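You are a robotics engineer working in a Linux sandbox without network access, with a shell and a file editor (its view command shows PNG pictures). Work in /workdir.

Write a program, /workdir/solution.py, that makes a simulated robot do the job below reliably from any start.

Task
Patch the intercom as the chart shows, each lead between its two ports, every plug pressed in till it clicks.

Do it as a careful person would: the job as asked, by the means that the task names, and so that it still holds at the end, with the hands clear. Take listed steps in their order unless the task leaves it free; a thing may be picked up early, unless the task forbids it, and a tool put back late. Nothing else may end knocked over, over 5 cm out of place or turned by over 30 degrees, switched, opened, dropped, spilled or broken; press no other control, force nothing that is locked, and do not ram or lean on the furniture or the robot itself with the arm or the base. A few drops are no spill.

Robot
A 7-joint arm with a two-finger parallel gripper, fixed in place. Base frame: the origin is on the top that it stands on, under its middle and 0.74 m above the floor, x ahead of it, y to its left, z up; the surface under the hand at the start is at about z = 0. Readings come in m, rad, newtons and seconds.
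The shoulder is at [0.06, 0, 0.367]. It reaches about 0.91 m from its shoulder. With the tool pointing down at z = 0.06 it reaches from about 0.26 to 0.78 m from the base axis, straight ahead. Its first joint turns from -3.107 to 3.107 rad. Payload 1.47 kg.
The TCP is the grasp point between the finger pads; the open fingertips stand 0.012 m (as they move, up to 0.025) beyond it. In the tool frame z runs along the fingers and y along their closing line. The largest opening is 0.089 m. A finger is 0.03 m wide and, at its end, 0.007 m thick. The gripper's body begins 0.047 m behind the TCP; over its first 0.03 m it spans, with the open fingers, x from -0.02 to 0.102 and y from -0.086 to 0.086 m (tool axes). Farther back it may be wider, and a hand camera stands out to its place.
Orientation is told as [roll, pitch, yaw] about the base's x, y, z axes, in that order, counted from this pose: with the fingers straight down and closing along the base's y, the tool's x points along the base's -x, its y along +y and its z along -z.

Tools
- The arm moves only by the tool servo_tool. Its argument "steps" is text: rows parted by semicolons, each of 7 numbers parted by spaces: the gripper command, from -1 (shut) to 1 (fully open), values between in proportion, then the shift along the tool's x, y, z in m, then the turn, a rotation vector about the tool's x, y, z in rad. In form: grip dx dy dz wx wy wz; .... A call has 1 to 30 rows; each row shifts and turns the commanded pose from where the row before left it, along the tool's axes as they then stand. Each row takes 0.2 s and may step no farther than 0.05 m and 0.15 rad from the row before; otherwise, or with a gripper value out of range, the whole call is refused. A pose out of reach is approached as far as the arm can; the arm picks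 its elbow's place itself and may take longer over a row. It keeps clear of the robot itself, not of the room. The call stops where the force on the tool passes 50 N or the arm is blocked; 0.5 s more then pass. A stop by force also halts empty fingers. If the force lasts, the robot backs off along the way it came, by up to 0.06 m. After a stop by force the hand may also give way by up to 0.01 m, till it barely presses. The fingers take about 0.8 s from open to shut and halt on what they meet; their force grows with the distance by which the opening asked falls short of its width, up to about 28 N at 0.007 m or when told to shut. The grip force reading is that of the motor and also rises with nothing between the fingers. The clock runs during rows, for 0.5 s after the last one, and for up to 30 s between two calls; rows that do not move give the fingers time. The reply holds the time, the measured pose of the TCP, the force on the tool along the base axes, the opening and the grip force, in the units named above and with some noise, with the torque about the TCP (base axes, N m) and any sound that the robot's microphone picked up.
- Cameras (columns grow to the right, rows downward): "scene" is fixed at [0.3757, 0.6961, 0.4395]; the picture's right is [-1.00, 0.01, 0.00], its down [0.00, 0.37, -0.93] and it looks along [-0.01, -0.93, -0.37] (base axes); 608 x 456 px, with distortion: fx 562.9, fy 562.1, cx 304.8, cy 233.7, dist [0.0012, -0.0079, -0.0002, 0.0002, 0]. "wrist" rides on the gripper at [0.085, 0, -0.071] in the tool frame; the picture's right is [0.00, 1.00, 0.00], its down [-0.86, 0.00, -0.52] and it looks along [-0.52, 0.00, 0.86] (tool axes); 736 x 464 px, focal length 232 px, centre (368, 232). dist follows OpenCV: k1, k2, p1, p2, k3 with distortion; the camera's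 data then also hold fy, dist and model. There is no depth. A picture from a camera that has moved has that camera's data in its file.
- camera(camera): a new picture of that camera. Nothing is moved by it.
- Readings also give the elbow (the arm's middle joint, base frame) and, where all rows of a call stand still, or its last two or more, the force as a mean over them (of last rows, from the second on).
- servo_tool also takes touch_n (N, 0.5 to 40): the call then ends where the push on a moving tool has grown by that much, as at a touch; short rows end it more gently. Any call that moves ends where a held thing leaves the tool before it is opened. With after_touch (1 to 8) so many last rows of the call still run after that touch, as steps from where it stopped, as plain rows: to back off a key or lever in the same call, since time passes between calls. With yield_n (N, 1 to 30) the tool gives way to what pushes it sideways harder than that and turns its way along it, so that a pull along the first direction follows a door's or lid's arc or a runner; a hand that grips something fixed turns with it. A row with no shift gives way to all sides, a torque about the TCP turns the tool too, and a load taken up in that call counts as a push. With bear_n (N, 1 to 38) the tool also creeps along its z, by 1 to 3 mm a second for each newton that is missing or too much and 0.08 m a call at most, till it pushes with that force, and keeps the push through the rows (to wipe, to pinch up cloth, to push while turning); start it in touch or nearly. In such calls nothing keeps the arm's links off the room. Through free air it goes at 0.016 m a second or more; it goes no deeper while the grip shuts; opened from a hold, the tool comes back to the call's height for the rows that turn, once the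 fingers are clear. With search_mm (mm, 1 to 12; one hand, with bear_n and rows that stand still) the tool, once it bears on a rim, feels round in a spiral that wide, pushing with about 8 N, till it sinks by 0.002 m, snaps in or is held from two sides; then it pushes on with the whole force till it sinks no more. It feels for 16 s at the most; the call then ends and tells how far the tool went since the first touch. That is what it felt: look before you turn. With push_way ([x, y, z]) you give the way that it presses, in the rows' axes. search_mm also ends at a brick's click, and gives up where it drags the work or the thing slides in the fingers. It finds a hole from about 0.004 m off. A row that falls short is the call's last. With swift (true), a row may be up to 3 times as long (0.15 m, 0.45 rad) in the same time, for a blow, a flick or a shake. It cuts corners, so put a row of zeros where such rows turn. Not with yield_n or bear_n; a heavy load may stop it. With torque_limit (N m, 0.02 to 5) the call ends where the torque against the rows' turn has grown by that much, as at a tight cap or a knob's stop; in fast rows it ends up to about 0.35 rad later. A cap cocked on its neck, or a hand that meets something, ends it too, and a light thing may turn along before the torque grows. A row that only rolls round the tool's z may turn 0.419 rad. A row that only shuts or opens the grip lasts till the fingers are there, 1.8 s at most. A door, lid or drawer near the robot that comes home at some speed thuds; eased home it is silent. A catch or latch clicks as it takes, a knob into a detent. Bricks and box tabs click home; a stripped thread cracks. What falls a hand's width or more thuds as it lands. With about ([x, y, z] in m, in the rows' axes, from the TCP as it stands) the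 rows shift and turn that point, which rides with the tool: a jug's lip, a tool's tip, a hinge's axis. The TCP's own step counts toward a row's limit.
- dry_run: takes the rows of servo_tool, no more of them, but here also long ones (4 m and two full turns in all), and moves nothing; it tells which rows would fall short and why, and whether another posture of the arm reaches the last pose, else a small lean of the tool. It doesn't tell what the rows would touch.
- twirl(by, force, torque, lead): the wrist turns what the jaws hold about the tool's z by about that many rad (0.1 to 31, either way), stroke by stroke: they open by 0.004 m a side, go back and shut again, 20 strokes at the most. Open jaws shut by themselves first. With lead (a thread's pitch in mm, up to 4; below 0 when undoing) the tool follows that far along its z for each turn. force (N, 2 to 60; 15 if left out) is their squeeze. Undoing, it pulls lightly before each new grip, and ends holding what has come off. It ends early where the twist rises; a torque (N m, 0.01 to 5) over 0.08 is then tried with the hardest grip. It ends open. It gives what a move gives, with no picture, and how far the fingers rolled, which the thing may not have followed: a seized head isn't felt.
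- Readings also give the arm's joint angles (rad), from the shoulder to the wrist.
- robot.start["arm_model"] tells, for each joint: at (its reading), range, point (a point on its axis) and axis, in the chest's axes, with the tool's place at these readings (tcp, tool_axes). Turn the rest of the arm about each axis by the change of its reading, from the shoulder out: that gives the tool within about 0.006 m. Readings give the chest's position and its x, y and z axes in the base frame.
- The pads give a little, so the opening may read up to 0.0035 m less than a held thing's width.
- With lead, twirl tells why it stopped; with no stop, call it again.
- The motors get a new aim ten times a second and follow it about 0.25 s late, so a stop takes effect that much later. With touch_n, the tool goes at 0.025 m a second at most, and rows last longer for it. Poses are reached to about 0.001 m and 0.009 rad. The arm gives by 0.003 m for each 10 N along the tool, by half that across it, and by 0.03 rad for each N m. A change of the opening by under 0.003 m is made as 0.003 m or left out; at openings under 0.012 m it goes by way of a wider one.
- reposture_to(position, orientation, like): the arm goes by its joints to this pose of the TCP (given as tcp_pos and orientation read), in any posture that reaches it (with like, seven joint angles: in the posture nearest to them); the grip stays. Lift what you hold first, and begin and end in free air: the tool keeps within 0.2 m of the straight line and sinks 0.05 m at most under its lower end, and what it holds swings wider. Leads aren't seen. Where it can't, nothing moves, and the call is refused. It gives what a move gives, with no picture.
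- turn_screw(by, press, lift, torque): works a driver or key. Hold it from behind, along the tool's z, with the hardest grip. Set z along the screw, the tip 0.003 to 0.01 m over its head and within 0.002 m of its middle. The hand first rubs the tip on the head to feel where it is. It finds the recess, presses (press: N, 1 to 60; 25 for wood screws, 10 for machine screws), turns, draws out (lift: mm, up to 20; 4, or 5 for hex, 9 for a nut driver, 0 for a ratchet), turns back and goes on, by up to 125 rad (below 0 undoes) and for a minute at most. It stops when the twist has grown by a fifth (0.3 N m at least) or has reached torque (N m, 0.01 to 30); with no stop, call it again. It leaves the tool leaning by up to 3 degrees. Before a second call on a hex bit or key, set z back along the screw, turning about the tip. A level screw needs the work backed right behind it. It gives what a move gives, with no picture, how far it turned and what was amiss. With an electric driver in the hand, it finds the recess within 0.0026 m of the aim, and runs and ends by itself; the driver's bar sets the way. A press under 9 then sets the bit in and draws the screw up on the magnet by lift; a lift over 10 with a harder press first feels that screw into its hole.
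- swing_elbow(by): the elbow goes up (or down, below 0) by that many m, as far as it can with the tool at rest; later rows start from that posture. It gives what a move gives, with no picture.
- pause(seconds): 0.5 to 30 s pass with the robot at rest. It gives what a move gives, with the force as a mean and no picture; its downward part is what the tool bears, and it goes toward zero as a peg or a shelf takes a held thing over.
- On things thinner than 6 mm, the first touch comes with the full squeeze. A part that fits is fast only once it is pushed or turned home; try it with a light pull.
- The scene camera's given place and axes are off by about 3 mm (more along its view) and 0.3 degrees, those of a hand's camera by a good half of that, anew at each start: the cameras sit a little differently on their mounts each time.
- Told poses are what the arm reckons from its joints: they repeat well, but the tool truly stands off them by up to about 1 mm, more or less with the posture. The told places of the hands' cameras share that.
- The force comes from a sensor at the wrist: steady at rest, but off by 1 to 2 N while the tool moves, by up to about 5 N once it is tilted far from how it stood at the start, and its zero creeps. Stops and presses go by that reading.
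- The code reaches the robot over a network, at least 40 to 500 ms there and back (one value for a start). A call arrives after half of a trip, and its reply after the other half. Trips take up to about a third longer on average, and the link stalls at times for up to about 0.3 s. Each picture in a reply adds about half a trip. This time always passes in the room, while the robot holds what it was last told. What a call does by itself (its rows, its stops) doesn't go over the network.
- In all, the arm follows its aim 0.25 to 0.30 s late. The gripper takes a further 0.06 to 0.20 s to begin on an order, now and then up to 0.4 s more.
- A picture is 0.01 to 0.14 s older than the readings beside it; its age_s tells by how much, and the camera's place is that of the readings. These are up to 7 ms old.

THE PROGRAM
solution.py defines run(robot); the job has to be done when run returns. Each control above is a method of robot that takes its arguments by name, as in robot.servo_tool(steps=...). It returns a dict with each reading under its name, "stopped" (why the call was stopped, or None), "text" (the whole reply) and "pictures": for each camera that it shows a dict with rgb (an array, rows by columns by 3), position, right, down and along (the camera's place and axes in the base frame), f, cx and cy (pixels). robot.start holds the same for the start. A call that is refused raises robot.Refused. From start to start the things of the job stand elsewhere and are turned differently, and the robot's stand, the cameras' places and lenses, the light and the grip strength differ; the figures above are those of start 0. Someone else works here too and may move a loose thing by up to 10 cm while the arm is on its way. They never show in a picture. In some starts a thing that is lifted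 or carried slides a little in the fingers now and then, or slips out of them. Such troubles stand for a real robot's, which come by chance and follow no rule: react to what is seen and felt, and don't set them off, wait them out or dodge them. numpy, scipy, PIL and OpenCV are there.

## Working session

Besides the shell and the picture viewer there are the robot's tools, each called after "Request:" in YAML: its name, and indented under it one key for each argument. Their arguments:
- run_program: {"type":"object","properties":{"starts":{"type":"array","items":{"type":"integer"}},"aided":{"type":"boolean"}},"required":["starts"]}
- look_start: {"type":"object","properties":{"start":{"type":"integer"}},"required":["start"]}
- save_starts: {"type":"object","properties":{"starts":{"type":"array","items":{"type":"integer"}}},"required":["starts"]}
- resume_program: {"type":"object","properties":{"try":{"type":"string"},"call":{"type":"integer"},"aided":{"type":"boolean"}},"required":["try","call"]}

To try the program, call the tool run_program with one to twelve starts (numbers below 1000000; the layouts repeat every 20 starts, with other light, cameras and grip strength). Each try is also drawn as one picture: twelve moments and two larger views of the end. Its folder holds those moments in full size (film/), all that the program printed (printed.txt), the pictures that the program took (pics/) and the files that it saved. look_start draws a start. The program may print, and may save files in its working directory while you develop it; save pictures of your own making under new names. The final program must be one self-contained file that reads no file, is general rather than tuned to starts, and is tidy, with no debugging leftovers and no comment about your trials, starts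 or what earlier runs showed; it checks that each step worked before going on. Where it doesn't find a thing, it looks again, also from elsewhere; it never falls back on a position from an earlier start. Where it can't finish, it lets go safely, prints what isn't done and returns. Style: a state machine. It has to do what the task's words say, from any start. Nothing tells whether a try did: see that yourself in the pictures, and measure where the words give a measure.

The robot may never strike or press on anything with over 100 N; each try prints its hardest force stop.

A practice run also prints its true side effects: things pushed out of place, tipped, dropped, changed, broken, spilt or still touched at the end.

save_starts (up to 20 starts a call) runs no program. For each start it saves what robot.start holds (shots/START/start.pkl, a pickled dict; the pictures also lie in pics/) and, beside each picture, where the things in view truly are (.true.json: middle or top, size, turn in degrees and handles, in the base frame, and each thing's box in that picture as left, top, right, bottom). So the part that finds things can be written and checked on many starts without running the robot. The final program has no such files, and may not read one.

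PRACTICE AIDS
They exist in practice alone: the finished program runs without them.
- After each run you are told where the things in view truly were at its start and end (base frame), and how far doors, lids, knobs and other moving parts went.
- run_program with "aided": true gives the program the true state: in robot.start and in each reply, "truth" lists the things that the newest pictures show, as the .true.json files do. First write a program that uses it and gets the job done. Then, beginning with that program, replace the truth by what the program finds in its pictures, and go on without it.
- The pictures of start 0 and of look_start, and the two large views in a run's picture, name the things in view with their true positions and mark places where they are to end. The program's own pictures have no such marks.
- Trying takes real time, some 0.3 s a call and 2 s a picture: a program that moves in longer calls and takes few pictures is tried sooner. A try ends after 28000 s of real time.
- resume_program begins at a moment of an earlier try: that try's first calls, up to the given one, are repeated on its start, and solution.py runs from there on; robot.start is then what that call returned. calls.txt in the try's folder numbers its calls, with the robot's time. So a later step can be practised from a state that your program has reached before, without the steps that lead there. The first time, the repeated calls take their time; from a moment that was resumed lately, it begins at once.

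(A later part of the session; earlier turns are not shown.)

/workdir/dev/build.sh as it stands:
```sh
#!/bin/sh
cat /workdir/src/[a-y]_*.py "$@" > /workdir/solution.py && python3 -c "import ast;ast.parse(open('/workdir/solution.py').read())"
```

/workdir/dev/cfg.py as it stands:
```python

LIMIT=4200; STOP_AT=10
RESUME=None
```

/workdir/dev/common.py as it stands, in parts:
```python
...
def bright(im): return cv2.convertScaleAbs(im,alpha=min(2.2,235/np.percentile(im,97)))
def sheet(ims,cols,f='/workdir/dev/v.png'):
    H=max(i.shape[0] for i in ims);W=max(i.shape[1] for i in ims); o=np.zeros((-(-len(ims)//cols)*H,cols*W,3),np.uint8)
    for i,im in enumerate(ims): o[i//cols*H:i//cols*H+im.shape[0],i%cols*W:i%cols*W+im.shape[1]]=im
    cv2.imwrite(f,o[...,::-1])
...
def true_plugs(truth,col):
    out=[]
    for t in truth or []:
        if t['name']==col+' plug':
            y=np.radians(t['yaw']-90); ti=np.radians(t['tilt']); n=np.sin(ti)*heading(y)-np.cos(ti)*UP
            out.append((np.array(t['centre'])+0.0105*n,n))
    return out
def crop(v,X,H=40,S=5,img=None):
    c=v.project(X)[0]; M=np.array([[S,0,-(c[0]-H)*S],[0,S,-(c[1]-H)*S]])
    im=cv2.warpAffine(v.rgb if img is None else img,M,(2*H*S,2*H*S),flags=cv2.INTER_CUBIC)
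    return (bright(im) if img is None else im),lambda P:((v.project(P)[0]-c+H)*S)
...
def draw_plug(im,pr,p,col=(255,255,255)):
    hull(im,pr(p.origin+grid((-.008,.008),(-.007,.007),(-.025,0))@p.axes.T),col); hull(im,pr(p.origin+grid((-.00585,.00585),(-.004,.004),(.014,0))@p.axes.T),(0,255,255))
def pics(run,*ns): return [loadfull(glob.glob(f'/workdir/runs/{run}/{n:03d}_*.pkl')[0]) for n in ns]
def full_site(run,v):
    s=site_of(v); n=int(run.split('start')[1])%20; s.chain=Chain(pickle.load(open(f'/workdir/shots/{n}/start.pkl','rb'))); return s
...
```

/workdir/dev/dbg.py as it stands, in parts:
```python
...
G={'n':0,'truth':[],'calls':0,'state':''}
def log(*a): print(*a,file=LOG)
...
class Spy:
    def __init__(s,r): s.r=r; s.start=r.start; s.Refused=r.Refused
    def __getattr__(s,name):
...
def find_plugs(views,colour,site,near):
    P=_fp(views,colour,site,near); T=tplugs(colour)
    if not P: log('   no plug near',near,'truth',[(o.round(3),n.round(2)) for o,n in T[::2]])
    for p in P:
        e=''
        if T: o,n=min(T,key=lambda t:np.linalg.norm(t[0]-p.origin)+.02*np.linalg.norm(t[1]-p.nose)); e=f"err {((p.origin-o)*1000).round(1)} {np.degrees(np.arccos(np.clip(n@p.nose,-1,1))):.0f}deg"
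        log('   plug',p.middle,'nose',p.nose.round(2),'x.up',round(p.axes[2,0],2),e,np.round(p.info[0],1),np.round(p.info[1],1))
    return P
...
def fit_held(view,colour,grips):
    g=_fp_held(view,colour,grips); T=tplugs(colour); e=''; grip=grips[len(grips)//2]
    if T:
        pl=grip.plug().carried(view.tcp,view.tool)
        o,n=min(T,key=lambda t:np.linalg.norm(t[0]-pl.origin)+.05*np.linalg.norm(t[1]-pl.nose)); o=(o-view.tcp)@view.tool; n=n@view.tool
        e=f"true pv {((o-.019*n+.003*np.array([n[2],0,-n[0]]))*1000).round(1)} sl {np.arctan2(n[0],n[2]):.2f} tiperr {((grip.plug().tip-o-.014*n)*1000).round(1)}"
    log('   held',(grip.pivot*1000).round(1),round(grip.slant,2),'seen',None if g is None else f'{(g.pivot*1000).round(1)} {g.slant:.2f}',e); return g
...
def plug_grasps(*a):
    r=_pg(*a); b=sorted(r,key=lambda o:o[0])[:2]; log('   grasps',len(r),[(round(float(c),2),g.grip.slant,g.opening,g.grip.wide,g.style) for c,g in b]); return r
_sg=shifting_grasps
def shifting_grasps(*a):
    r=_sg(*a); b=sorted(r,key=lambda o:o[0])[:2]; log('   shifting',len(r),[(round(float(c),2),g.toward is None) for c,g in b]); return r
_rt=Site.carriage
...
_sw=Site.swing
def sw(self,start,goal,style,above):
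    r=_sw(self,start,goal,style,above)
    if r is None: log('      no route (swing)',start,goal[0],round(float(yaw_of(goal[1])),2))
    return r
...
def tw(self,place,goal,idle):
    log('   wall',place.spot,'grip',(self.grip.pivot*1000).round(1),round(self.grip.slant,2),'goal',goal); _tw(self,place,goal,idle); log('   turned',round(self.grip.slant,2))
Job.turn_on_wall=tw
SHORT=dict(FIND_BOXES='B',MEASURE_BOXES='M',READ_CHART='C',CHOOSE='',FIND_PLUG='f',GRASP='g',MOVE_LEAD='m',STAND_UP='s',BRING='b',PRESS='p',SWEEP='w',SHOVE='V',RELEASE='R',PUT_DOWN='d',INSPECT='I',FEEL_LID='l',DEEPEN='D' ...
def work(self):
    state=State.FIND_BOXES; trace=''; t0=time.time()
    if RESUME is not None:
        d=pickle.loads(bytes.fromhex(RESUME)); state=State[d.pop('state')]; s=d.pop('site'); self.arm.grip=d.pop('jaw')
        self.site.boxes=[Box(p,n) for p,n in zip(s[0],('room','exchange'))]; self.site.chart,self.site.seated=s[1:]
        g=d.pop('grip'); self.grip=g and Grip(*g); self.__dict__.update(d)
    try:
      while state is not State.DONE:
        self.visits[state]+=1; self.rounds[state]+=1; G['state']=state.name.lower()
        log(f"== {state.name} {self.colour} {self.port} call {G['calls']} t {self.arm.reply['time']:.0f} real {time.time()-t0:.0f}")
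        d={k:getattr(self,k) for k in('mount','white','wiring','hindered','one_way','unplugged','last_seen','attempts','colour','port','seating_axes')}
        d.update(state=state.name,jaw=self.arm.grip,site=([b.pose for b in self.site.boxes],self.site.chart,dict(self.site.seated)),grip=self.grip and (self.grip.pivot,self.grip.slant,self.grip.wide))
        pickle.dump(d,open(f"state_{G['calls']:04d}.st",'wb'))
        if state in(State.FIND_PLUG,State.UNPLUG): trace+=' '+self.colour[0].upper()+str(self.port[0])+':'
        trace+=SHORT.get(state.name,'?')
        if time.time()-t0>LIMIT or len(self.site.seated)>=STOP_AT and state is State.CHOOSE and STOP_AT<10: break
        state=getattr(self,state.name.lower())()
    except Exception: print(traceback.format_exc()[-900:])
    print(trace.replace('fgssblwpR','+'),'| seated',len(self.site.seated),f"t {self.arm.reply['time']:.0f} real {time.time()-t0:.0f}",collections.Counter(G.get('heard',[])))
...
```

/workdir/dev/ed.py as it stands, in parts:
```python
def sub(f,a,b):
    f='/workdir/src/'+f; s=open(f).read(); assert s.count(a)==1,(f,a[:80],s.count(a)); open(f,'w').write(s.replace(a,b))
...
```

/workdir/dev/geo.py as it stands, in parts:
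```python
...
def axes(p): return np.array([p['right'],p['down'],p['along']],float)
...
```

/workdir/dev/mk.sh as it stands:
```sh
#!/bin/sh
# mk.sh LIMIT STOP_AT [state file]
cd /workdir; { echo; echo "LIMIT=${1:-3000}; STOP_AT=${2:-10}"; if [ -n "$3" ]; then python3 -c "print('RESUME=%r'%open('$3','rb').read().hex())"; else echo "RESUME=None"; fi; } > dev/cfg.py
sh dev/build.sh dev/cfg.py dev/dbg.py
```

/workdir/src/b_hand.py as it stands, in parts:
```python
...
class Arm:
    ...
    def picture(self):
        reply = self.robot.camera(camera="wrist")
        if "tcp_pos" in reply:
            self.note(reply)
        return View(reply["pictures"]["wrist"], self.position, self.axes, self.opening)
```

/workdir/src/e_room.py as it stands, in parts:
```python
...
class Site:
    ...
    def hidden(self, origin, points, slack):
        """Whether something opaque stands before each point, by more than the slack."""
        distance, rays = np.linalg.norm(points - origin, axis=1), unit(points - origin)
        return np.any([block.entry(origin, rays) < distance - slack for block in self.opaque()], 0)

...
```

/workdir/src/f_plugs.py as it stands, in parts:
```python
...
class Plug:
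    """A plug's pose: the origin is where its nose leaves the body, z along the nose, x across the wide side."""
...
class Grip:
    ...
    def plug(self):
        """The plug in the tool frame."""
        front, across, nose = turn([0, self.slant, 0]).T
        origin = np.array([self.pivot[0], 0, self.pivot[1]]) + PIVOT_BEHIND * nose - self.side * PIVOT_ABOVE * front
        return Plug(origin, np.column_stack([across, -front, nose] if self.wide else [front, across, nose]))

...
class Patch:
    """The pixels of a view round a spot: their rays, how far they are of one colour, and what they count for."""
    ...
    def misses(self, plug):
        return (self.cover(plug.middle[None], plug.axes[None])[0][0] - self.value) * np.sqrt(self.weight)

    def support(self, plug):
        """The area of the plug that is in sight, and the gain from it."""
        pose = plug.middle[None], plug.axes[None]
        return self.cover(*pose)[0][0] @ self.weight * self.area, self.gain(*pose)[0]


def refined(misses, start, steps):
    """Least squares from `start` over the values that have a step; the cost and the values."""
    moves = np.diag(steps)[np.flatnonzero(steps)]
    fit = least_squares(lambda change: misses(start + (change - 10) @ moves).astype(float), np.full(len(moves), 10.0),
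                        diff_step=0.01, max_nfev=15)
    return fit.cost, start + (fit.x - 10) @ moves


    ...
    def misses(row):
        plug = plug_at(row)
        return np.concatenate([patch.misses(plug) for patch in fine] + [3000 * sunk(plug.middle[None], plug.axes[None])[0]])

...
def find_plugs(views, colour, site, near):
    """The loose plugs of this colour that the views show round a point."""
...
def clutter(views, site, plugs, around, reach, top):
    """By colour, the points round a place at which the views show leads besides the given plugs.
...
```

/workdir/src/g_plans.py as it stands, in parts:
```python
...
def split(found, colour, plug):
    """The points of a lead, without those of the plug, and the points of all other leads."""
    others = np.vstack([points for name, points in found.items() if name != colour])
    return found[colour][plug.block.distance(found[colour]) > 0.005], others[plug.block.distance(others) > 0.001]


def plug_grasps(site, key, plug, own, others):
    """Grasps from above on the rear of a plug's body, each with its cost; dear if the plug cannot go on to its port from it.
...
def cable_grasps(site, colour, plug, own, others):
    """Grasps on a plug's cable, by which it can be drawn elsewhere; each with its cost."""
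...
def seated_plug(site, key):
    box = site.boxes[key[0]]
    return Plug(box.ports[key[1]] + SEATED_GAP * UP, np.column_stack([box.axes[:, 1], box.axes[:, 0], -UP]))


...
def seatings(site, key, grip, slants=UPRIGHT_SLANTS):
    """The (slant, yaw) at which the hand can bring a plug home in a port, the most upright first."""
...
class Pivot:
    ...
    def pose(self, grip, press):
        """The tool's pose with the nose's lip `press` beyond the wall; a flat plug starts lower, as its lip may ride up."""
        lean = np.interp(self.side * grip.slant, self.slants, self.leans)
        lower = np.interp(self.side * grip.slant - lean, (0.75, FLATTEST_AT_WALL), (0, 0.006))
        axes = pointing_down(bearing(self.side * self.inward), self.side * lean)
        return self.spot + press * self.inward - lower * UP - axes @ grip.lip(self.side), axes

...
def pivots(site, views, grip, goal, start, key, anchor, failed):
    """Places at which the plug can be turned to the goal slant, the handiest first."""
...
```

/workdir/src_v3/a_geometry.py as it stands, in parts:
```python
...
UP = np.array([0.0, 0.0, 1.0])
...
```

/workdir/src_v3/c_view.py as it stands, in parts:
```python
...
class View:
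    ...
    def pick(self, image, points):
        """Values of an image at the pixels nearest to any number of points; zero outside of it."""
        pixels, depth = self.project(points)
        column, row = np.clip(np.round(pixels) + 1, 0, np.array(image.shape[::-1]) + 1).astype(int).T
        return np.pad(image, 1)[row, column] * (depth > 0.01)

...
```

```bash
cd /workdir && cat > /tmp/e2.py <<'EOF'
import sys; sys.path.insert(0,'/workdir/dev')
from ed import *
f='/workdir/dev/dbg.py'
sub(f,",e,np.round(p.info[0],1),np.round(p.info[1],1))",",e)")
sub(f,"(o-.019*n+.003*np.array([n[2],0,-n[0]]))","(o-.019*n+.003*grip.side*np.array([n[2],0,-n[0]]))")
sub(f,"g.grip.slant,g.opening,g.grip.wide,g.style)","round(float(g.grip.slant),2),(g.grip.pivot*1000).round(0).tolist(),float(g.opening),g.grip.wide)")
sub(f,"_sg=shifting_grasps\ndef shifting_grasps(*a):","_sg=cable_grasps\ndef cable_grasps(*a):")
sub(f,"log('   shifting',len(r),[(round(float(c),2),g.toward is None) for c,g in b])","log('   cable',len(r),[(round(float(c),2),round(g.trailing,3)) for c,g in b])")
sub(f,"def sw(self,start,goal,style,above):\n    r=_sw(self,start,goal,style,above)","def sw(self,start,goal,above):\n    r=_sw(self,start,goal,above)")
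sub(f,"'hindered',","")
sub(f,"(self.grip.pivot,self.grip.slant,self.grip.wide))","(self.grip.pivot,self.grip.slant,self.grip.wide,self.grip.side))")
sub(f,"log('   turned',round(self.grip.slant,2))","log('   turned',round(self.grip.slant,2))\n    if G.get('aided'): v=self.picture(); fit_held(v,self.colour,[self.grip])")
sub(f,"def __init__(s,r): s.r=r;","def __init__(s,r): G['aided']='truth' in r.start and PEEK; s.r=r;")
EOF
cat dev/ed.py; python3 /tmp/e2.py; sed -i 's/echo "LIMIT=${1:-3000}; STOP_AT=${2:-10}"/echo "LIMIT=${1:-3000}; STOP_AT=${2:-10}; PEEK=${PEEK:-0}"/' dev/mk.sh; cat dev/mk.sh; cat dev/common.py; ls runs | tail -12
```

```text
def sub(f,a,b):
    f='/workdir/src/'+f; s=open(f).read(); assert s.count(a)==1,(f,a[:80],s.count(a)); open(f,'w').write(s.replace(a,b))
def between(f,a,z,b):
    f='/workdir/src/'+f; s=open(f).read(); assert s.count(a)==1,(f,a[:80],s.count(a)); i=s.index(a); j=s.index(z,i); open(f,'w').write(s[:i]+b+s[j:])
#!/bin/sh
# mk.sh LIMIT STOP_AT [state file]
cd /workdir; { echo; echo "LIMIT=${1:-3000}; STOP_AT=${2:-10}; PEEK=${PEEK:-0}"; if [ -n "$3" ]; then python3 -c "print('RESUME=%r'%open('$3','rb').read().hex())"; else echo "RESUME=None"; fi; } > dev/cfg.py
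sh dev/build.sh dev/cfg.py dev/dbg.py
import sys,pickle,time,glob,os
exec(''.join(open(f).read() for f in sorted(glob.glob('/workdir/src/[a-y]_*.py'))))
np.set_printoptions(precision=3,suppress=True,linewidth=200)
def loadv(f):
    p=pickle.load(open(f,'rb')); r=p['read']
    v=View(p,np.array(r['tcp_pos']),Rotation.from_euler('xyz',r['orientation']).as_matrix()@TOOL_AT_ZERO,r['gripper_width']); v.truth=p['truth']; return v
S12=(0,1,2,3,4,5,8,9,10,13,17,19)
PAINT={'red':(255,0,0),'orange':(255,128,0),'yellow':(255,255,0),'green':(0,255,0),'blue':(0,80,255)}
def paint(v): return np.clip(sum(v.colour[k][...,None]*np.array(c) for k,c in PAINT.items())+0.2*v.grey[...,None],0,255).astype(np.uint8)
def bright(im): return cv2.convertScaleAbs(im,alpha=min(2.2,235/np.percentile(im,97)))
def sheet(ims,cols,f='/workdir/dev/v.png'):
    H=max(i.shape[0] for i in ims);W=max(i.shape[1] for i in ims); o=np.zeros((-(-len(ims)//cols)*H,cols*W,3),np.uint8)
    for i,im in enumerate(ims): o[i//cols*H:i//cols*H+im.shape[0],i%cols*W:i%cols*W+im.shape[1]]=im
    cv2.imwrite(f,o[...,::-1])
def loadfull(f):
    p=pickle.load(open(f,'rb')); v=loadv(f); v.remount(p['mount'])
    if p['white'] is not None: v.sort_colours(p['white'])
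    v.raw=p; return v
def true_plugs(truth,col):
    out=[]
    for t in truth or []:
        if t['name']==col+' plug':
            y=np.radians(t['yaw']-90); ti=np.radians(t['tilt']); n=np.sin(ti)*heading(y)-np.cos(ti)*UP
            out.append((np.array(t['centre'])+0.0105*n,n))
    return out
def crop(v,X,H=40,S=5,img=None):
    c=v.project(X)[0]; M=np.array([[S,0,-(c[0]-H)*S],[0,S,-(c[1]-H)*S]])
    im=cv2.warpAffine(v.rgb if img is None else img,M,(2*H*S,2*H*S),flags=cv2.INTER_CUBIC)
    return (bright(im) if img is None else im),lambda P:((v.project(P)[0]-c+H)*S)
def hull(im,uv,col): cv2.polylines(im,[cv2.convexHull((uv*16).astype(np.int32))],True,col,1,cv2.LINE_AA,4)
def site_of(v):
    s=Site(None); s.boxes=[Box(p,n) for p,n in zip(v.raw['boxes'],('room','exchange'))]; s.chart=v.raw['chart']; s.seated=v.raw.get('seated',{}); return s
def draw_plug(im,pr,p,col=(255,255,255)):
    hull(im,pr(p.origin+grid((-.008,.008),(-.007,.007),(-.025,0))@p.axes.T),col); hull(im,pr(p.origin+grid((-.00585,.00585),(-.004,.004),(.014,0))@p.axes.T),(0,255,255))
def pics(run,*ns): return [loadfull(glob.glob(f'/workdir/runs/{run}/{n:03d}_*.pkl')[0]) for n in ns]
def full_site(run,v):
    s=site_of(v); n=int(run.split('start')[1])%20; s.chain=Chain(pickle.load(open(f'/workdir/shots/{n}/start.pkl','rb'))); return s
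def dots(im,uv,col):
    for u in uv: cv2.circle(im,tuple(np.round(u).astype(int).tolist()),1,col,-1)
017_start7
017_start9
018_start1
018_start4
018_start7
018_start9
019_start9
020_start9
021_start1
021_start17
021_start4
021_start9Traceback (most recent call last):
  File "/tmp/e2.py", line 4, in <module>
    sub(f,",e,np.round(p.info[0],1),np.round(p.info[1],1))",",e)")
    ~~~^^^^^^^^^^^^^^^^^^^^^^^^^^^^^^^^^^^^^^^^^^^^^^^^^^^^^^^^^^^
  File "/workdir/dev/ed.py", line 2, in sub
    f='/workdir/src/'+f; s=open(f).read(); assert s.count(a)==1,(f,a[:80],s.count(a)); open(f,'w').write(s.replace(a,b))
                           ~~~~^^^
FileNotFoundError: [Errno 2] No such file or directory: '/workdir/src//workdir/dev/dbg.py'
```

```bash
cd /workdir && sed -i "s#^f='/workdir/dev/dbg.py'#f='../dev/dbg.py'#" /tmp/e2.py && python3 /tmp/e2.py && cat dev/t_se4.py | head -40; cat dev/t_cl.py; grep -n "== FIND_PLUG\|pic .*find_plug\|   plug" runs/021_start9/log.txt | head -60
```

```text
from common import *
L=pickle.load(open('layouts.pkl','rb'))
SL=np.round(np.arange(-0.7,0.41,0.07),2); SL=SL[np.argsort(np.abs(SL),kind='stable')]
for s,(boxes,chart,_) in L.items():
    site=Site(Chain(pickle.load(open(f'../shots/{s}/start.pkl','rb')))); site.boxes=[Box(p,n) for p,n in zip(boxes,('room','exchange'))]; site.chart=chart
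    out=[]
    for key in itertools.product((0,1),range(5)):
        r=[]
        site.seated={k:None for k in itertools.product((0,1),range(5)) if k!=key}
        for wide in (True,False):
          for x in (-.011,.005):
            o=seatings(site,key,Grip((x,.017),0,wide),SL); r.append(f'{round(o[0][0]/.07)}' if o else 'X')
        out.append(','.join(r) if set(r)!={'0'} else '.')
    print(s,np.round(boxes[0],2),' '.join(out[:5]),' | ',' '.join(out[5:]))
from common import *
run=sys.argv[1]; V=pics(run,*map(int,sys.argv[2:])); col=V[0].raw['colour']; site=full_site(run,V[0])
sp=plug_spots(V,col,site); P=find_plugs(V,col,site,sp[0]); m=np.mean([p.middle for p in P],0) if P else sp[0]
t=time.time(); F=clutter(V,site,P,m,.18,.22); print(time.time()-t,{k:len(x) for k,x in F.items()},[v.position-m for v in V])
ims=[]
for v in V:
    im,pr=crop(v,m,120,2)
    for p in P: draw_plug(im,pr,p)
    ims.append(im)
for ax in (0,1):
    im=np.zeros((480,480,3),np.uint8)
    for k,x in F.items(): dots(im,(x-m)[:,[1,0] if ax==0 else [0,2]]*[-1300,-1300]+[240,240+160*ax],PAINT[k])
    for p in P: hull(im,(p.block.corners()-m)[:,[1,0] if ax==0 else [0,2]]*[-1300,-1300]+[240,240+160*ax],(255,255,255))
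    ims.append(im)
sheet(ims,3)
26:== FIND_PLUG green (0, 3) call 21 t 39 real 42
28:      pic 008_find_plug_green
30:      pic 009_find_plug_green
32:      pic 010_find_plug_green
33:   plug [ 0.183 -0.288  0.007] nose [-0.95  0.33  0.  ] x.up 0.0 err [-1.1 -0.1  0. ] 0deg [5.8 5.9 4.5] [3.9 4.5 3. ]
34:   plug [ 0.169 -0.327  0.007] nose [-0.94  0.33  0.  ] x.up 0.0 err [-0.5  0.3  0. ] 0deg [5.8 5.9 4.2] [4.1 4.6 2.6]
89:== FIND_PLUG green (1, 3) call 66 t 134 real 207
92:      pic 014_find_plug_green
95:      pic 015_find_plug_green
97:      pic 016_find_plug_green
98:   plug [ 0.265 -0.306  0.017] nose [-0.14 -0.83 -0.54] x.up 0.03 err [-1.5 -0.2  0.2] 1deg [5.4 5.1 5.9] [3.4 4.  5.3]
161:== FIND_PLUG orange (0, 1) call 120 t 241 real 380
165:      pic 021_find_plug_orange
167:      pic 022_find_plug_orange
169:      pic 023_find_plug_orange
170:   plug [0.243 0.291 0.007] nose [-0.96  0.28  0.  ] x.up 0.0 err [-0.1  0.5  0. ] 0deg [5.5 4.9 5.7] [3.7 3.9 5.1]
171:   plug [0.254 0.331 0.007] nose [-0.96  0.28  0.  ] x.up 0.0 err [-0.   0.7  0. ] 0deg [5.7 5.1 5.7] [3.7 4.2 5. ]
233:== FIND_PLUG orange (1, 4) call 174 t 352 real 583
236:      pic 027_find_plug_orange
238:      pic 028_find_plug_orange
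240:      pic 029_find_plug_orange
241:   plug [0.304 0.207 0.011] nose [ 0.4   0.91 -0.12] x.up -0.61 err [ 0.4 -0.9 -0.9] 5deg [5.6 5.  5. ] [5.2 4.5 4.5]
261:== FIND_PLUG orange (1, 4) call 195 t 398 real 653
264:      pic 031_find_plug_orange
266:      pic 032_find_plug_orange
269:      pic 033_find_plug_orange
270:   plug [0.413 0.112 0.007] nose [0.94 0.35 0.  ] x.up 0.0 err [-0.7 -0.3  0. ] 0deg [4.9 5.8 4.6] [3.4 5.2 3.4]
348:== FIND_PLUG blue (0, 4) call 264 t 541 real 895
351:      pic 038_find_plug_blue
353:      pic 039_find_plug_blue
355:      pic 040_find_plug_blue
356:   plug [ 0.284 -0.287  0.007] nose [-0.98 -0.21  0.  ] x.up 0.0 err [-1.7 -0.3  0. ] 0deg [5.4 5.7 4.7] [3.6 5.  3.7]
357:   plug [ 0.294 -0.328  0.007] nose [-0.98 -0.22  0.  ] x.up 0.0 err [-1.5  0.2  0. ] 1deg [5.6 5.7 4.4] [3.7 4.9 3.1]
431:== FIND_PLUG blue (1, 1) call 327 t 661 real 1156
434:      pic 045_find_plug_blue
436:      pic 046_find_plug_blue
438:      pic 047_find_plug_blue
439:   plug [ 0.29  -0.278  0.009] nose [-0.87 -0.5  -0.05] x.up 0.99 err [-1.  -4.3  0.1] 24deg [5.6 4.5 5. ] [4.5 3.5 3.9]
461:== FIND_PLUG blue (1, 1) call 350 t 715 real 1257
464:      pic 049_find_plug_blue
466:      pic 050_find_plug_blue
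468:      pic 051_find_plug_blue
469:   plug [ 0.396 -0.346  0.009] nose [ 0.1  -0.99 -0.13] x.up 0.99 err [-0.4  0.1  0.8] 1deg [5.  5.4 5.6] [3.9 4.1 4.9]
534:== FIND_PLUG yellow (0, 0) call 407 t 822 real 1531
537:      pic 055_find_plug_yellow
540:      pic 056_find_plug_yellow
542:      pic 057_find_plug_yellow
543:   plug [0.301 0.078 0.007] nose [-0.73 -0.68  0.  ] x.up 0.0 err [ 0.1 -0.   0. ] 1deg [5.8 5.5 3.6] [4.5 4.9 3.1]
544:   plug [0.269 0.104 0.007] nose [-0.73 -0.69  0.  ] x.up 0.0 err [ 0.4 -0.2  0.2] 2deg [5.9 5.3 5.7] [4.6 4.3 5.3]
604:== FIND_PLUG red (0, 2) call 459 t 921 real 1745
607:      pic 061_find_plug_red
609:      pic 062_find_plug_red
611:      pic 063_find_plug_red
612:   plug [0.25  0.192 0.007] nose [-0.95 -0.31  0.  ] x.up 0.0 err [ 2.7 -5.5  0. ] 10deg [5.5 5.3 5.5] [4.6 4.7 4.9]
613:   plug [0.257 0.179 0.01 ] nose [-0.97 -0.16 -0.21] x.up 0.13 err [ 2.  -0.5 -0.1] 14deg [2.9 3.9 3.9] [2.  3.4 3.2]
625:== FIND_PLUG red (0, 2) call 472 t 947 real 1809
628:      pic 065_find_plug_red
630:      pic 066_find_plug_red
632:      pic 067_find_plug_red
633:   plug [0.256 0.183 0.007] nose [ 0.66 -0.75  0.  ] x.up 0.0 err [ 1.3 -3.7  0. ] 50deg [5.  5.9 5.6] [4.7 5.3 5. ]
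```

```bash
cd /workdir/dev && cat > t_v4.py <<'EOF'
from common import *
import re
run=sys.argv[1]
txt=open(f'../runs/{run}/log.txt').read().split('\n== ')
for blk in txt:
    m=re.match(r'FIND_PLUG (\w+) \((\d), (\d)\)',blk)
    if not m or '   plug' not in blk: continue
    col,key=m[1],(int(m[2]),int(m[3])); ns=[int(x) for x in re.findall(r'pic (\d+)_',blk)][-3:]
    V=pics(run,*ns); site=full_site(run,V[0])
    sp=np.array(re.search(r'   plug \[(.*?)\]',blk)[1].split(),float)
    P=find_plugs(V,col,site,sp)
    if not P: print(ns[0],col,key,'none'); continue
    F=clutter(V,site,P,P[0].middle,.1,.1); t=time.time(); O=[]
    for p in P: O+=plug_grasps(site,key,p,*split(F,col,p))
    O.sort(key=lambda o:o[0]); s=f'{ns[0]} {col[0]}{key} n{len(P)} z{P[0].middle[2]:.3f} nz{P[0].nose[2]:.2f} xup{P[0].axes[2,0]:.2f} t{time.time()-t:.1f} '
    if O:
        c,g=O[0]; s+=f'c{c:.2f} sl{g.grip.slant:.2f} pv{(g.grip.pivot*1000).round()} op{g.opening} w{int(g.grip.wide)} lean{np.arccos(-g.pose[1][2,2]):.2f} '
        sl=[x for x,_ in seatings(site,key,g.grip)]
        if sl:
            goal=min(sl,key=lambda x:abs(x)+.1*abs(x-g.grip.slant)); t=time.time()
            anc=next((site.boxes[k[0]].ports[k[1]] for k,c in site.seated.items() if c==col),None)
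            pv=list(itertools.islice(pivots(site,V,g.grip,goal,g.pose,key,anc,[]),5)); s+=f'goal{goal} piv{len(pv)} t{time.time()-t:.1f}'
            if pv: s+=f' d{np.linalg.norm(pv[0].spot-P[0].middle):.2f} leans{np.round(pv[0].leans,2)}'
    if not O or O[0][0]>2.5:
        F=clutter(V,site,P,P[0].middle,.17,.2); C=[o for p in P for o in cable_grasps(site,col,p,*split(F,col,p))]; s+=f' CABLE {len(C)} {min([c for c,_ in C],default=0):.2f}'
    print(s,flush=True)
EOF
nproc; for r in 4 1 9 17; do python3 t_v4.py 021_start$r > /tmp/o$r.txt 2>&1 & done; wait; for r in 4 1 9 17; do echo == $r; cat /tmp/o$r.txt; done
```

```text
2
== 4
11 y(0, 0) n2 z0.007 nz0.00 xup0.00 t5.2 c0.38 sl-1.02 pv[10. 17.] op0.03 w1 lean0.55 goal-0.1 piv5 t1.3 d0.19 leans[0.06 0.06]
17 y(1, 2) n1 z0.007 nz0.00 xup0.00 t3.7  CABLE 35 2.94
20 y(1, 2) n1 z0.007 nz0.00 xup0.00 t2.3 c0.36 sl1.02 pv[-10.  17.] op0.03 w1 lean0.55 goal0.04 piv5 t0.3 d0.11 leans[0. 0.]
24 y(1, 2) n1 z0.008 nz-0.08 xup-0.05 t1.7 c0.23 sl1.19 pv[-3. 17.] op0.03 w1 lean0.30 goal0.04 piv5 t0.7 d0.05 leans[0.   0.04]
28 y(1, 2) n1 z0.009 nz-0.13 xup0.08 t1.6 c0.29 sl1.14 pv[-3. 17.] op0.03 w1 lean0.30 goal0.04 piv5 t0.4 d0.37 leans[0. 0.]
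37 r(1, 0) n2 z0.007 nz0.00 xup0.00 t3.1 c0.30 sl-1.02 pv[10. 17.] op0.03 w1 lean0.55 goal-0.04 piv5 t0.3 d0.20 leans[0. 0.]
44 r(0, 2) n1 z0.008 nz-0.03 xup1.00 t2.6 c0.21 sl-1.24 pv[ 3. 17.] op0.03 w0 lean0.30 goal-0.04 piv5 t0.7 d0.15 leans[0.   0.09]
51 r(0, 2) n1 z0.017 nz-0.44 xup0.87 t3.0  CABLE 64 2.66
54 r(0, 2) n1 z0.010 nz-0.00 xup0.96 t1.8 c0.27 sl1.57 pv[ 6. 17.] op0.03 w0 lean0.15 goal0.04 piv5 t0.7 d0.20 leans[0.   0.42]
61 o(0, 1) n2 z0.007 nz0.00 xup0.00 t6.2 c0.02 sl-1.57 pv[-6. 17.] op0.03 w1 lean0.00 goal-0.1 piv5 t1.8 d0.49 leans[0.06 0.42]
67 o(1, 4) n1 z0.016 nz-0.37 xup0.90 t6.4 c1.01 sl1.50 pv[10. 23.] op0.03 w0 lean0.42 goal0.04 piv5 t0.4 d0.23 leans[0.   0.35]
71 o(1, 4) n1 z0.014 nz-0.34 xup0.38 t4.6 c0.75 sl1.53 pv[10. 17.] op0.023 w1 lean0.30 goal0.04 piv5 t0.7 d0.15 leans[0.   0.38]
75 o(1, 4) n1 z0.009 nz0.01 xup1.00 t4.2 c0.73 sl1.58 pv[ 6. 19.] op0.03 w0 lean0.30 goal0.04 piv5 t0.5 d0.08 leans[0.   0.43]
79 o(1, 4) n1 z0.010 nz-0.00 xup1.00 t3.1 c1.02 sl1.57 pv[ 6. 19.] op0.023 w0 lean0.30 goal0.04 piv5 t0.4 d0.06 leans[0.   0.42]
83 o(1, 4) n1 z0.010 nz-0.01 xup1.00 t3.1 c1.02 sl1.56 pv[ 6. 19.] op0.023 w0 lean0.30 goal0.04 piv5 t0.4 d0.06 leans[0.   0.41]
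92 b(0, 4) n2 z0.007 nz0.00 xup0.00 t4.9 c0.08 sl-1.57 pv[-6. 17.] op0.03 w1 lean0.00 goal-0.04 piv5 t0.5 d0.11 leans[0.   0.42]
102 b(1, 1) n1 z0.009 nz-0.00 xup0.40 t2.4 c0.32 sl1.57 pv[ 6. 17.] op0.03 w1 lean0.00 goal0.04 piv5 t0.5 d0.23 leans[0.   0.42]
106 b(1, 1) n1 z0.010 nz-0.03 xup0.95 t2.3 c0.24 sl1.54 pv[ 6. 17.] op0.03 w0 lean0.00 goal0.04 piv5 t0.5 d0.10 leans[0.   0.39]
110 b(1, 1) n1 z0.009 nz-0.02 xup0.94 t2.3 c0.26 sl1.55 pv[ 6. 17.] op0.03 w0 lean0.00 goal0.04 piv5 t0.5 d0.09 leans[0.  0.4]
117 g(0, 3) n2 z0.007 nz0.00 xup0.00 t4.7 c0.04 sl-1.57 pv[-6. 17.] op0.03 w1 lean0.00 goal-0.04 piv5 t0.3 d0.21 leans[0.   0.42]
125 g(1, 3) n1 z0.012 nz-0.23 xup0.97 t3.5 c2.08 sl1.34 pv[ 6. 17.] op0.023 w0 lean0.00 goal0.04 piv5 t0.7 d0.05 leans[0.   0.19]
131 y(1, 2) n1 z0.008 nz0.00 xup1.00 t2.7 c0.04 sl1.57 pv[ 6. 17.] op0.03 w0 lean0.00 goal0.04 piv5 t0.7 d0.14 leans[0.   0.42]
141 yellow (0, 0) none
144 y(0, 0) n1 z0.010 nz0.03 xup0.54 t4.5 c0.48 sl-1.60 pv[-6. 17.] op0.03 w1 lean0.00 goal-0.1 piv5 t0.8 d0.05 leans[0.06 0.45]
== 1
8 b(0, 4) n2 z0.007 nz0.00 xup0.00 t5.9 c0.76 sl-1.02 pv[10. 23.] op0.03 w1 lean0.55 goal-0.04 piv5 t0.7 d0.21 leans[0. 0.]
12 b(0, 4) n1 z0.007 nz0.00 xup0.00 t3.5 c0.30 sl-1.02 pv[10. 17.] op0.03 w1 lean0.55 goal-0.04 piv5 t1.2 d0.18 leans[0. 0.]
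18 b(1, 1) n1 z0.018 nz-0.60 xup0.03 t2.4 c0.19 sl1.22 pv[10. 17.] op0.03 w1 lean0.30 goal0.04 piv5 t0.7 d0.08 leans[0.   0.07]
22 b(1, 1) n1 z0.012 nz-0.24 xup0.96 t1.9 c0.34 sl1.03 pv[-3. 17.] op0.03 w0 lean0.30 goal0.04 piv5 t0.4 d0.11 leans[0. 0.]
26 b(1, 1) n1 z0.014 nz-0.34 xup-0.48 t3.4 c0.54 sl1.22 pv[ 6. 17.] op0.03 w1 lean0.15 goal0.04 piv5 t0.6 d0.05 leans[0.   0.07]
29 b(1, 1) n1 z0.010 nz0.00 xup0.77 t3.3 c0.52 sl1.57 pv[ 6. 17.] op0.03 w0 lean0.00 goal0.04 piv5 t0.4 d0.05 leans[0.   0.42]
38 g(1, 3) n2 z0.007 nz0.00 xup0.00 t3.3 c0.30 sl-1.02 pv[10. 17.] op0.03 w1 lean0.55 goal-0.04 piv5 t0.3 d0.24 leans[0. 0.]
44 g(0, 3) n1 z0.008 nz0.01 xup1.00 t1.8 c0.34 sl-1.03 pv[10. 17.] op0.03 w0 lean0.55 goal-0.04 piv5 t1.2 d0.22 leans[0. 0.]
50 r(1, 0) n2 z0.007 nz0.00 xup0.00 t2.5 c0.06 sl-1.57 pv[-6. 17.] op0.03 w1 lean0.00 goal-0.04 piv5 t0.3 d0.21 leans[0.   0.42]
56 r(0, 2) n1 z0.011 nz-0.14 xup0.99 t2.1 c0.80 sl1.43 pv[ 6. 17.] op0.023 w0 lean0.00 goal0.04 piv5 t0.8 d0.28 leans[0.   0.28]
60 r(0, 2) n1 z0.010 nz0.01 xup0.88 t3.1 c0.46 sl1.58 pv[ 6. 17.] op0.03 w0 lean0.00 goal0.04 piv5 t0.3 d0.21 leans[0.   0.43]
64 r(0, 2) n1 z0.007 nz0.00 xup0.00 t2.6 c0.06 sl-1.57 pv[-6. 17.] op0.03 w1 lean0.00 goal-0.04 piv5 t0.4 d0.06 leans[0.   0.42]
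72 y(0, 0) n2 z0.007 nz0.00 xup0.00 t5.4 c0.03 sl-1.57 pv[-6. 17.] op0.03 w1 lean0.00 goal-0.04 piv5 t0.5 d0.14 leans[0.   0.42]
80 y(1, 2) n1 z0.017 nz-0.52 xup0.05 t3.5 c0.07 sl1.02 pv[ 6. 17.] op0.03 w1 lean0.00 goal0.04 piv5 t1.3 d0.07 leans[0. 0.]
86 y(1, 2) n1 z0.062 nz-0.01 xup-0.04 t3.4 c0.28 sl1.56 pv[ 6. 17.] op0.023 w1 lean0.00 goal0.04 piv5 t0.8 d0.04 leans[0.   0.41]
90 y(1, 2) n1 z0.007 nz0.11 xup0.01 t2.6 c0.31 sl1.68 pv[ 6. 17.] op0.03 w1 lean0.00 goal0.04 piv5 t0.9 d0.12 leans[0.   0.53]
95 y(1, 2) n1 z0.007 nz0.00 xup0.00 t2.1 c0.07 sl-1.57 pv[-6. 17.] op0.03 w1 lean0.00 goal-0.04 piv5 t0.7 d0.18 leans[0.   0.42]
104 o(0, 1) n2 z0.007 nz0.00 xup0.00 t4.5 c0.06 sl-1.57 pv[-6. 17.] op0.03 w1 lean0.00 goal-0.04 piv5 t0.7 d0.24 leans[0.   0.42]
112 o(1, 4) n1 z0.008 nz-0.01 xup1.00 t1.9 c0.27 sl1.56 pv[ 6. 17.] op0.023 w0 lean0.00 goal0.04 piv5 t0.2 d0.05 leans[0.   0.41]
116 o(1, 4) n1 z0.008 nz0.00 xup1.00 t2.9 c0.30 sl1.57 pv[ 6. 17.] op0.03 w0 lean0.15 goal0.04 piv5 t0.6 d0.05 leans[0.   0.42]
120 o(1, 4) n1 z0.007 nz0.00 xup0.00 t2.5  CABLE 16 2.82
123 o(1, 4) n1 z0.008 nz-0.03 xup1.00 t3.4  CABLE 10 2.58
133 green (0, 3) none
137 green (0, 3) none
146 green (0, 3) none
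155 g(1, 3) n2 z0.063 nz-0.06 xup0.06 t3.4 c0.80 sl-1.54 pv[-6. 17.] op0.03 w1 lean0.00 goal-0.04 piv5 t0.7 d0.04 leans[0.   0.39]
159 g(1, 3) n2 z0.063 nz-0.10 xup0.99 t3.1 c0.48 sl-0.92 pv[10. 17.] op0.03 w0 lean0.55 goal-0.04 piv5 t0.4 d0.04 leans[0. 0.]
165 g(0, 3) n1 z0.008 nz-0.10 xup0.11 t4.1 c2.17 sl1.47 pv[ 6. 19.] op0.023 w1 lean0.30 goal0.04 piv5 t0.5 d0.25 leans[0.   0.32]
== 9
8 g(0, 3) n2 z0.007 nz0.00 xup0.00 t3.9 c0.30 sl-1.02 pv[10. 17.] op0.03 w1 lean0.55 goal-0.1 piv5 t1.3 d0.14 leans[0.06 0.06]
14 g(1, 3) n1 z0.017 nz-0.54 xup0.03 t3.4 c0.33 sl1.55 pv[10. 17.] op0.03 w1 lean0.55 goal0.04 piv5 t0.5 d0.10 leans[0.  0.4]
21 o(0, 1) n2 z0.007 nz0.00 xup0.00 t7.9 c0.17 sl-1.57 pv[-6. 17.] op0.03 w1 lean0.00 goal0.34 piv5 t1.5 d0.26 leans[-0.38  0.42]
27 o(1, 4) n1 z0.011 nz-0.12 xup-0.61 t5.0 c0.75 sl1.45 pv[ 6. 19.] op0.03 w1 lean0.15 goal0.04 piv5 t0.5 d0.17 leans[0.  0.3]
31 o(1, 4) n1 z0.007 nz0.00 xup0.00 t2.5 c0.43 sl1.57 pv[ 6. 19.] op0.03 w1 lean0.15 goal0.04 piv5 t0.6 d0.09 leans[0.   0.42]
38 b(0, 4) n2 z0.007 nz0.00 xup0.00 t6.0 c0.06 sl-1.57 pv[-6. 17.] op0.03 w1 lean0.00 goal-0.1 piv5 t0.7 d0.07 leans[0.06 0.42]
45 b(1, 1) n1 z0.009 nz-0.05 xup0.99 t2.4 c0.53 sl-1.55 pv[-6. 17.] op0.03 w0 lean0.15 goal-0.04 piv5 t0.9 d0.09 leans[0.  0.4]
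49 b(1, 1) n1 z0.009 nz-0.13 xup0.99 t2.5 c0.04 sl1.44 pv[ 6. 17.] op0.03 w0 lean0.00 goal0.04 piv5 t0.7 d0.12 leans[0.   0.29]
55 y(0, 0) n2 z0.007 nz0.00 xup0.00 t11.3 c0.28 sl-1.02 pv[10. 17.] op0.03 w1 lean0.55 goal0.4 piv5 t1.5 d0.06 leans[-0.44 -0.13]
61 r(0, 2) n2 z0.007 nz0.00 xup0.00 t9.7 c0.28 sl-1.06 pv[ 3. 17.] op0.03 w1 lean0.30 goal0.28 piv5 t0.8 d0.17 leans[-0.32 -0.09]
65 r(0, 2) n1 z0.007 nz0.00 xup0.00 t4.6 c1.43 sl-1.02 pv[10. 23.] op0.03 w1 lean0.55 goal-0.22 piv5 t1.2 d0.16 leans[0. 0.]
69 r(0, 2) n1 z0.015 nz0.77 xup0.62 t7.8 c1.39 sl-1.90 pv[10. 17.] op0.03 w0 lean0.55 goal-0.28 piv0 t5.5
73 r(0, 2) n2 z0.008 nz-0.03 xup1.00 t6.3 c0.19 sl-1.24 pv[ 3. 17.] op0.03 w0 lean0.30 goal-0.28 piv5 t1.3 d0.22 leans[0.24 0.24]
81 y(1, 2) n1 z0.023 nz-0.72 xup0.45 t10.0 c3.05 sl1.04 pv[10. 23.] op0.03 w0 lean0.42 goal0.04 piv5 t3.9 d0.11 leans[0. 0.] CABLE 0 0.00
84 y(1, 2) n1 z0.023 nz-0.73 xup0.43 t6.2 c3.33 sl1.03 pv[10. 23.] op0.03 w0 lean0.42 goal0.04 piv5 t2.6 d0.11 leans[0. 0.] CABLE 0 0.00
87 y(1, 2) n1 z0.023 nz-0.72 xup0.44 t8.3 c3.37 sl1.04 pv[10. 23.] op0.03 w0 lean0.42 goal0.04 piv5 t2.0 d0.11 leans[0. 0.] CABLE 0 0.00
126 g(0, 3) n1 z0.043 nz-1.00 xup-0.00 t4.2 c0.41 sl0.30 pv[10. 17.] op0.03 w0 lean0.30 goal-0.1 piv5 t0.6 d0.09 leans[-0.14 -0.14]
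130 green (0, 3) none
140 blue (0, 4) none
150 o(1, 4) n1 z0.069 nz-0.99 xup0.10 t1.4 c0.44 sl0.07 pv[ 6. 17.] op0.023 w1 lean0.00 goal0.04 piv5 t0.2 d0.04 leans[0. 0.]
167 g(0, 3) n2 z0.011 nz-0.06 xup0.74 t3.5 c0.76 sl-0.97 pv[10. 17.] op0.023 w0 lean0.55 goal-0.1 piv5 t0.2 d0.08 leans[0.06 0.06]
177 g(1, 3) n1 z0.038 nz-0.39 xup0.92 t2.3  CABLE 12 3.56
180 g(1, 3) n1 z0.039 nz-0.13 xup0.99 t1.7  CABLE 2 5.19
== 17
8 b(0, 4) n2 z0.007 nz0.00 xup0.00 t6.1 c0.31 sl-1.02 pv[10. 17.] op0.03 w1 lean0.55 goal0.4 piv5 t1.3 d0.10 leans[-0.44 -0.13]
14 b(1, 1) n1 z0.007 nz0.00 xup0.00 t3.5 c0.45 sl1.57 pv[ 6. 19.] op0.03 w1 lean0.15 goal0.04 piv5 t0.6 d0.07 leans[0.   0.42]
18 b(1, 1) n1 z0.007 nz0.00 xup0.00 t3.7 c0.47 sl1.57 pv[ 6. 19.] op0.03 w1 lean0.15 goal0.04 piv5 t0.5 d0.07 leans[0.   0.42]
22 b(1, 1) n1 z0.007 nz0.00 xup0.00 t2.8 c0.44 sl1.57 pv[ 6. 19.] op0.03 w1 lean0.15 goal0.04 piv5 t0.4 d0.13 leans[0.   0.42]
26 b(1, 1) n1 z0.007 nz0.00 xup0.00 t2.8 c0.44 sl1.57 pv[ 6. 19.] op0.03 w1 lean0.15 goal0.04 piv5 t0.9 d0.12 leans[0.   0.42]
33 g(0, 3) n2 z0.007 nz0.00 xup0.00 t9.5 c0.32 sl-1.02 pv[10. 17.] op0.03 w1 lean0.55 goal0.4 piv5 t1.3 d0.28 leans[-0.44 -0.13]
39 g(1, 3) n1 z0.007 nz0.00 xup0.00 t3.5 c0.43 sl1.57 pv[ 6. 19.] op0.03 w1 lean0.15 goal0.04 piv5 t0.8 d0.12 leans[0.   0.42]
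43 g(1, 3) n1 z0.012 nz-0.12 xup0.68 t3.7 c1.27 sl1.45 pv[ 6. 21.] op0.03 w1 lean0.30 goal0.04 piv5 t0.4 d0.13 leans[0.  0.3]
47 g(1, 3) n1 z0.010 nz-0.08 xup-0.43 t2.7 c0.46 sl1.49 pv[ 6. 17.] op0.03 w1 lean0.15 goal0.04 piv5 t0.6 d0.14 leans[0.   0.34]
55 r(0, 2) n2 z0.007 nz0.00 xup0.00 t7.5 c0.34 sl-1.02 pv[10. 17.] op0.03 w1 lean0.55 goal0.34 piv5 t1.9 d0.22 leans[-0.38 -0.13]
63 r(1, 0) n1 z0.018 nz-0.43 xup0.45 t8.2  CABLE 44 2.57
66 r(1, 0) n1 z0.017 nz-0.44 xup0.72 t6.4  CABLE 48 2.57
69 r(1, 0) n1 z0.021 nz0.54 xup0.71 t5.7  CABLE 28 3.11
77 o(0, 1) n2 z0.007 nz0.00 xup0.00 t6.2 c0.08 sl-1.57 pv[-6. 17.] op0.03 w1 lean0.00 goal0.1 piv5 t1.5 d0.30 leans[-0.14  0.42]
85 o(1, 4) n1 z0.009 nz-0.01 xup1.00 t2.9 c0.28 sl1.56 pv[ 6. 17.] op0.03 w0 lean0.15 goal0.04 piv5 t1.6 d0.12 leans[0.   0.41]
89 o(1, 4) n1 z0.011 nz0.02 xup0.14 t3.0 c0.92 sl-1.59 pv[-6. 23.] op0.03 w1 lean0.30 goal-0.04 piv5 t0.8 d0.10 leans[0.   0.44]
94 o(1, 4) n1 z0.007 nz0.00 xup0.00 t2.1 c0.32 sl-1.02 pv[10. 17.] op0.03 w1 lean0.55 goal-0.04 piv5 t0.4 d0.18 leans[0. 0.]
100 r(0, 2) n2 z0.009 nz-0.04 xup-0.27 t11.0 c1.00 sl-1.53 pv[-6. 17.] op0.023 w1 lean0.00 goal0.22 piv5 t1.6 d0.10 leans[-0.26  0.38]
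104 r(0, 2) n2 z0.014 nz-0.33 xup-0.34 t9.2 c1.23 sl1.53 pv[10. 23.] op0.023 w1 lean0.33 goal-0.22 piv5 t1.8 d0.05 leans[-0.26  0.38]
108 r(0, 2) n2 z0.009 nz-0.02 xup-0.37 t7.1 c0.56 sl-1.55 pv[-6. 17.] op0.03 w1 lean0.00 goal0.22 piv5 t1.6 d0.09 leans[-0.26  0.4 ]
112 r(0, 2) n2 z0.007 nz0.00 xup0.00 t3.6 c0.33 sl1.02 pv[-10.  17.] op0.03 w1 lean0.55 goal0.22 piv5 t0.8 d0.14 leans[0.18 0.18]
120 r(1, 0) n1 z0.008 nz-0.02 xup1.00 t0.7 c1.75 sl0.97 pv[-10.  23.] op0.023 w0 lean0.62 goal0.04 piv5 t0.2 d0.05 leans[0. 0.]
123 r(1, 0) n1 z0.010 nz-0.02 xup0.90 t1.1 c0.57 sl1.25 pv[-3. 17.] op0.03 w0 lean0.30 goal0.04 piv5 t0.3 d0.13 leans[0.  0.1]
127 r(1, 0) n1 z0.010 nz0.00 xup0.95 t0.9 c0.47 sl1.27 pv[-3. 17.] op0.03 w0 lean0.30 goal0.04 piv5 t0.2 d0.11 leans[0.   0.12]
131 r(1, 0) n1 z0.010 nz-0.14 xup0.99 t1.0 c0.21 sl1.13 pv[-3. 17.] op0.03 w0 lean0.30 goal0.04 piv5 t0.3 d0.17 leans[0. 0.]
140 y(0, 0) n2 z0.007 nz0.00 xup0.00 t3.0 c0.37 sl-1.57 pv[-6. 19.] op0.03 w1 lean0.00 goal-0.1 piv5 t0.5 d0.10 leans[0.06 0.42]
144 y(0, 0) n2 z0.007 nz0.00 xup0.00 t2.7 c0.27 sl-1.57 pv[-6. 19.] op0.03 w1 lean0.00 goal-0.1 piv5 t0.2 d0.08 leans[0.06 0.42]
148 y(0, 0) n2 z0.007 nz0.00 xup0.00 t2.6 c0.16 sl-1.57 pv[-6. 19.] op0.03 w1 lean0.00 goal-0.1 piv5 t0.2 d0.10 leans[0.06 0.42]
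152 y(0, 0) n2 z0.007 nz0.00 xup0.00 t3.2 c0.27 sl-1.57 pv[-6. 19.] op0.03 w1 lean0.00 goal-0.1 piv5 t0.4 d0.07 leans[0.06 0.42]
156 y(0, 0) n1 z0.012 nz-0.20 xup0.81 t2.4 c2.41 sl-1.72 pv[-10.  21.] op0.023 w1 lean0.42 goal0.04 piv5 t0.3 d0.06 leans[-0.08  0.57]
160 y(0, 0) n1 z0.009 nz-0.11 xup0.11 t2.0 c2.50 sl0.88 pv[-10.  23.] op0.023 w1 lean0.62 goal0.04 piv5 t0.2 d0.08 leans[0. 0.]
163 y(0, 0) n1 z0.009 nz-0.06 xup1.00 t0.9 c0.19 sl-1.21 pv[ 3. 17.] op0.03 w0 lean0.30 goal-0.1 piv5 t0.3 d0.13 leans[0.06 0.06]
```

```bash
cd /workdir && ls runs/*/ -d | tail -30 | while read d; do n=$(ls $d | grep -c inspect_); [ $n -gt 0 ] && echo $d $(ls $d | grep inspect_ | cut -c1-3 | tr '\n' ' '); done; cat > dev/t_in.py <<'EOF'
from common import *
def seen(views,colour,plug,site,ways):
    def visible(view, points):
        return view.pick(view.clear, points) * ~site.hidden(view.position, points, 0.012)
    def moved(amounts): return Plug(plug.origin + amounts @ ways, plug.axes)
    patches = [Patch(view, colour, plug.middle, 0.0009, visible) for view in views]
    _, amounts = refined(lambda row: np.concatenate([patch.misses(moved(row)) for patch in patches] + [row / 0.003]), np.zeros(len(ways)), [0.001] * len(ways))
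    s=np.array([patch.support(moved(amounts)) for patch in patches]); return amounts[0]*1000,(s[:,1]/np.maximum(s[:,0],.01)).round(2),s[:,1].sum()/s[:,0].sum()
run=sys.argv[1]; V=pics(run,*map(int,sys.argv[2:])); site=full_site(run,V[0]); ims=[]
for key,col in site.seated.items():
    p=seated_plug(site,key); T=true_plugs(V[0].truth,col)
    r=seen(V,col,p,site,UP[None]); print(key,col,f'rise {r[0]:.1f}',r[1],round(r[2],2),'truth',(min((o-p.origin for o,_ in T),key=np.linalg.norm)*1000).round(1) if T else None)
    for v in V:
        im,pr=crop(v,p.middle,30,3); draw_plug(im,pr,p); ims.append(im)
sheet(ims,2*len(V))
EOF
```

```text
runs/018_start4/ 039 040 041 042
runs/021_start1/ 034 035 036 037 100 101 102 103 127 128 129 130 141 142 143 144 151 152 153 154
runs/021_start17/ 073 074 075 076
runs/021_start4/ 033 034 035 036 088 089 090 091
runs/021_start9/ 091 092 093 094 134 135 136 137 146 147 148 149 158 159 160 161 163 164 165 166
```

```bash
cd /workdir/dev && python3 t_in.py 021_start1 100 101 102 103; python3 t_in.py 021_start9 134 135 136 137;  python3 t_in.py 021_start4 88 89 90 91; python3 t_in.py 021_start17 73 74 75 76;python3 t_in.py 021_start1 127 128 129 130
```

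```text
(1, 3) green rise -2.0 [0.85 0.9  0.85 0.62] 0.85 truth [ 0.2 -0.4  0. ]
(0, 3) green rise -0.5 [0.43 0.41 0.45 0.61] 0.47 truth [ 0.3 -1.2  0. ]
(1, 0) red rise -1.4 [0.94 0.   0.89 0.9 ] 0.9 truth [-0.8 -0.4  0. ]
(0, 2) red rise -0.8 [0.62 0.6  0.77 0.87] 0.72 truth [ 0.3 -0.2  0. ]
(1, 3) green rise -3.3 [ 0.77  0.82 -0.1   0.87] 0.67 truth [-0.2 -1.2  0. ]
(0, 1) orange rise -0.3 [ 0.68  0.73 -0.01  0.77] 0.62 truth [1.4 0.6 0. ]
(1, 4) orange rise -1.5 [ 0.42  0.23 -0.18  0.49] 0.24 truth [-0.4 -0.2  0. ]
(1, 1) blue rise -1.8 [0.35 0.86 0.69 0.47] 0.62 truth [ 1.  -1.2  1. ]
(0, 2) red rise 0.4 [0.59 0.55 0.53 0.65] 0.58 truth [0.8 0.6 1. ]
(1, 0) red rise -2.3 [ 0.86  0.91 -0.71  0.92] 0.89 truth [ 0.1 -0.6  0. ]
(0, 2) red rise 0.2 [0.66 0.43 0.65 0.4 ] 0.54 truth [-0.1  0.1  0. ]
(0, 4) blue rise 0.8 [0.41 0.61 0.69 0.71] 0.59 truth [0.4 0.1 0. ]
(1, 1) blue rise -1.8 [0.88 0.91 0.91 0.91] 0.9 truth [-0.7  0.1  0. ]
(0, 3) green rise -0.1 [0.48 0.48 0.43 0.44] 0.46 truth [0.8 1.1 1. ]
(1, 3) green rise 0.6 [0.75 0.81 0.9  0.86] 0.83 truth [-0.   0.1  0. ]
(1, 3) green rise -3.0 [0.9  0.87 0.7  0.92] 0.88 truth [ 0.2 -0.4  0. ]
(0, 3) green rise -1.1 [0.35 0.2  0.59 0.26] 0.33 truth [ 1.5 -1.2  0. ]
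(1, 0) red rise -2.3 [0.89 0.85 0.93 0.9 ] 0.9 truth [-0.8 -0.4  0. ]
(0, 2) red rise 0.8 [0.8  0.67 0.69 0.71] 0.72 truth [ 0.3 -0.2  0. ]/workdir/dev/common.py:10: RuntimeWarning: divide by zero encountered in scalar divide
  def bright(im): return cv2.convertScaleAbs(im,alpha=min(2.2,235/np.percentile(im,97)))
```

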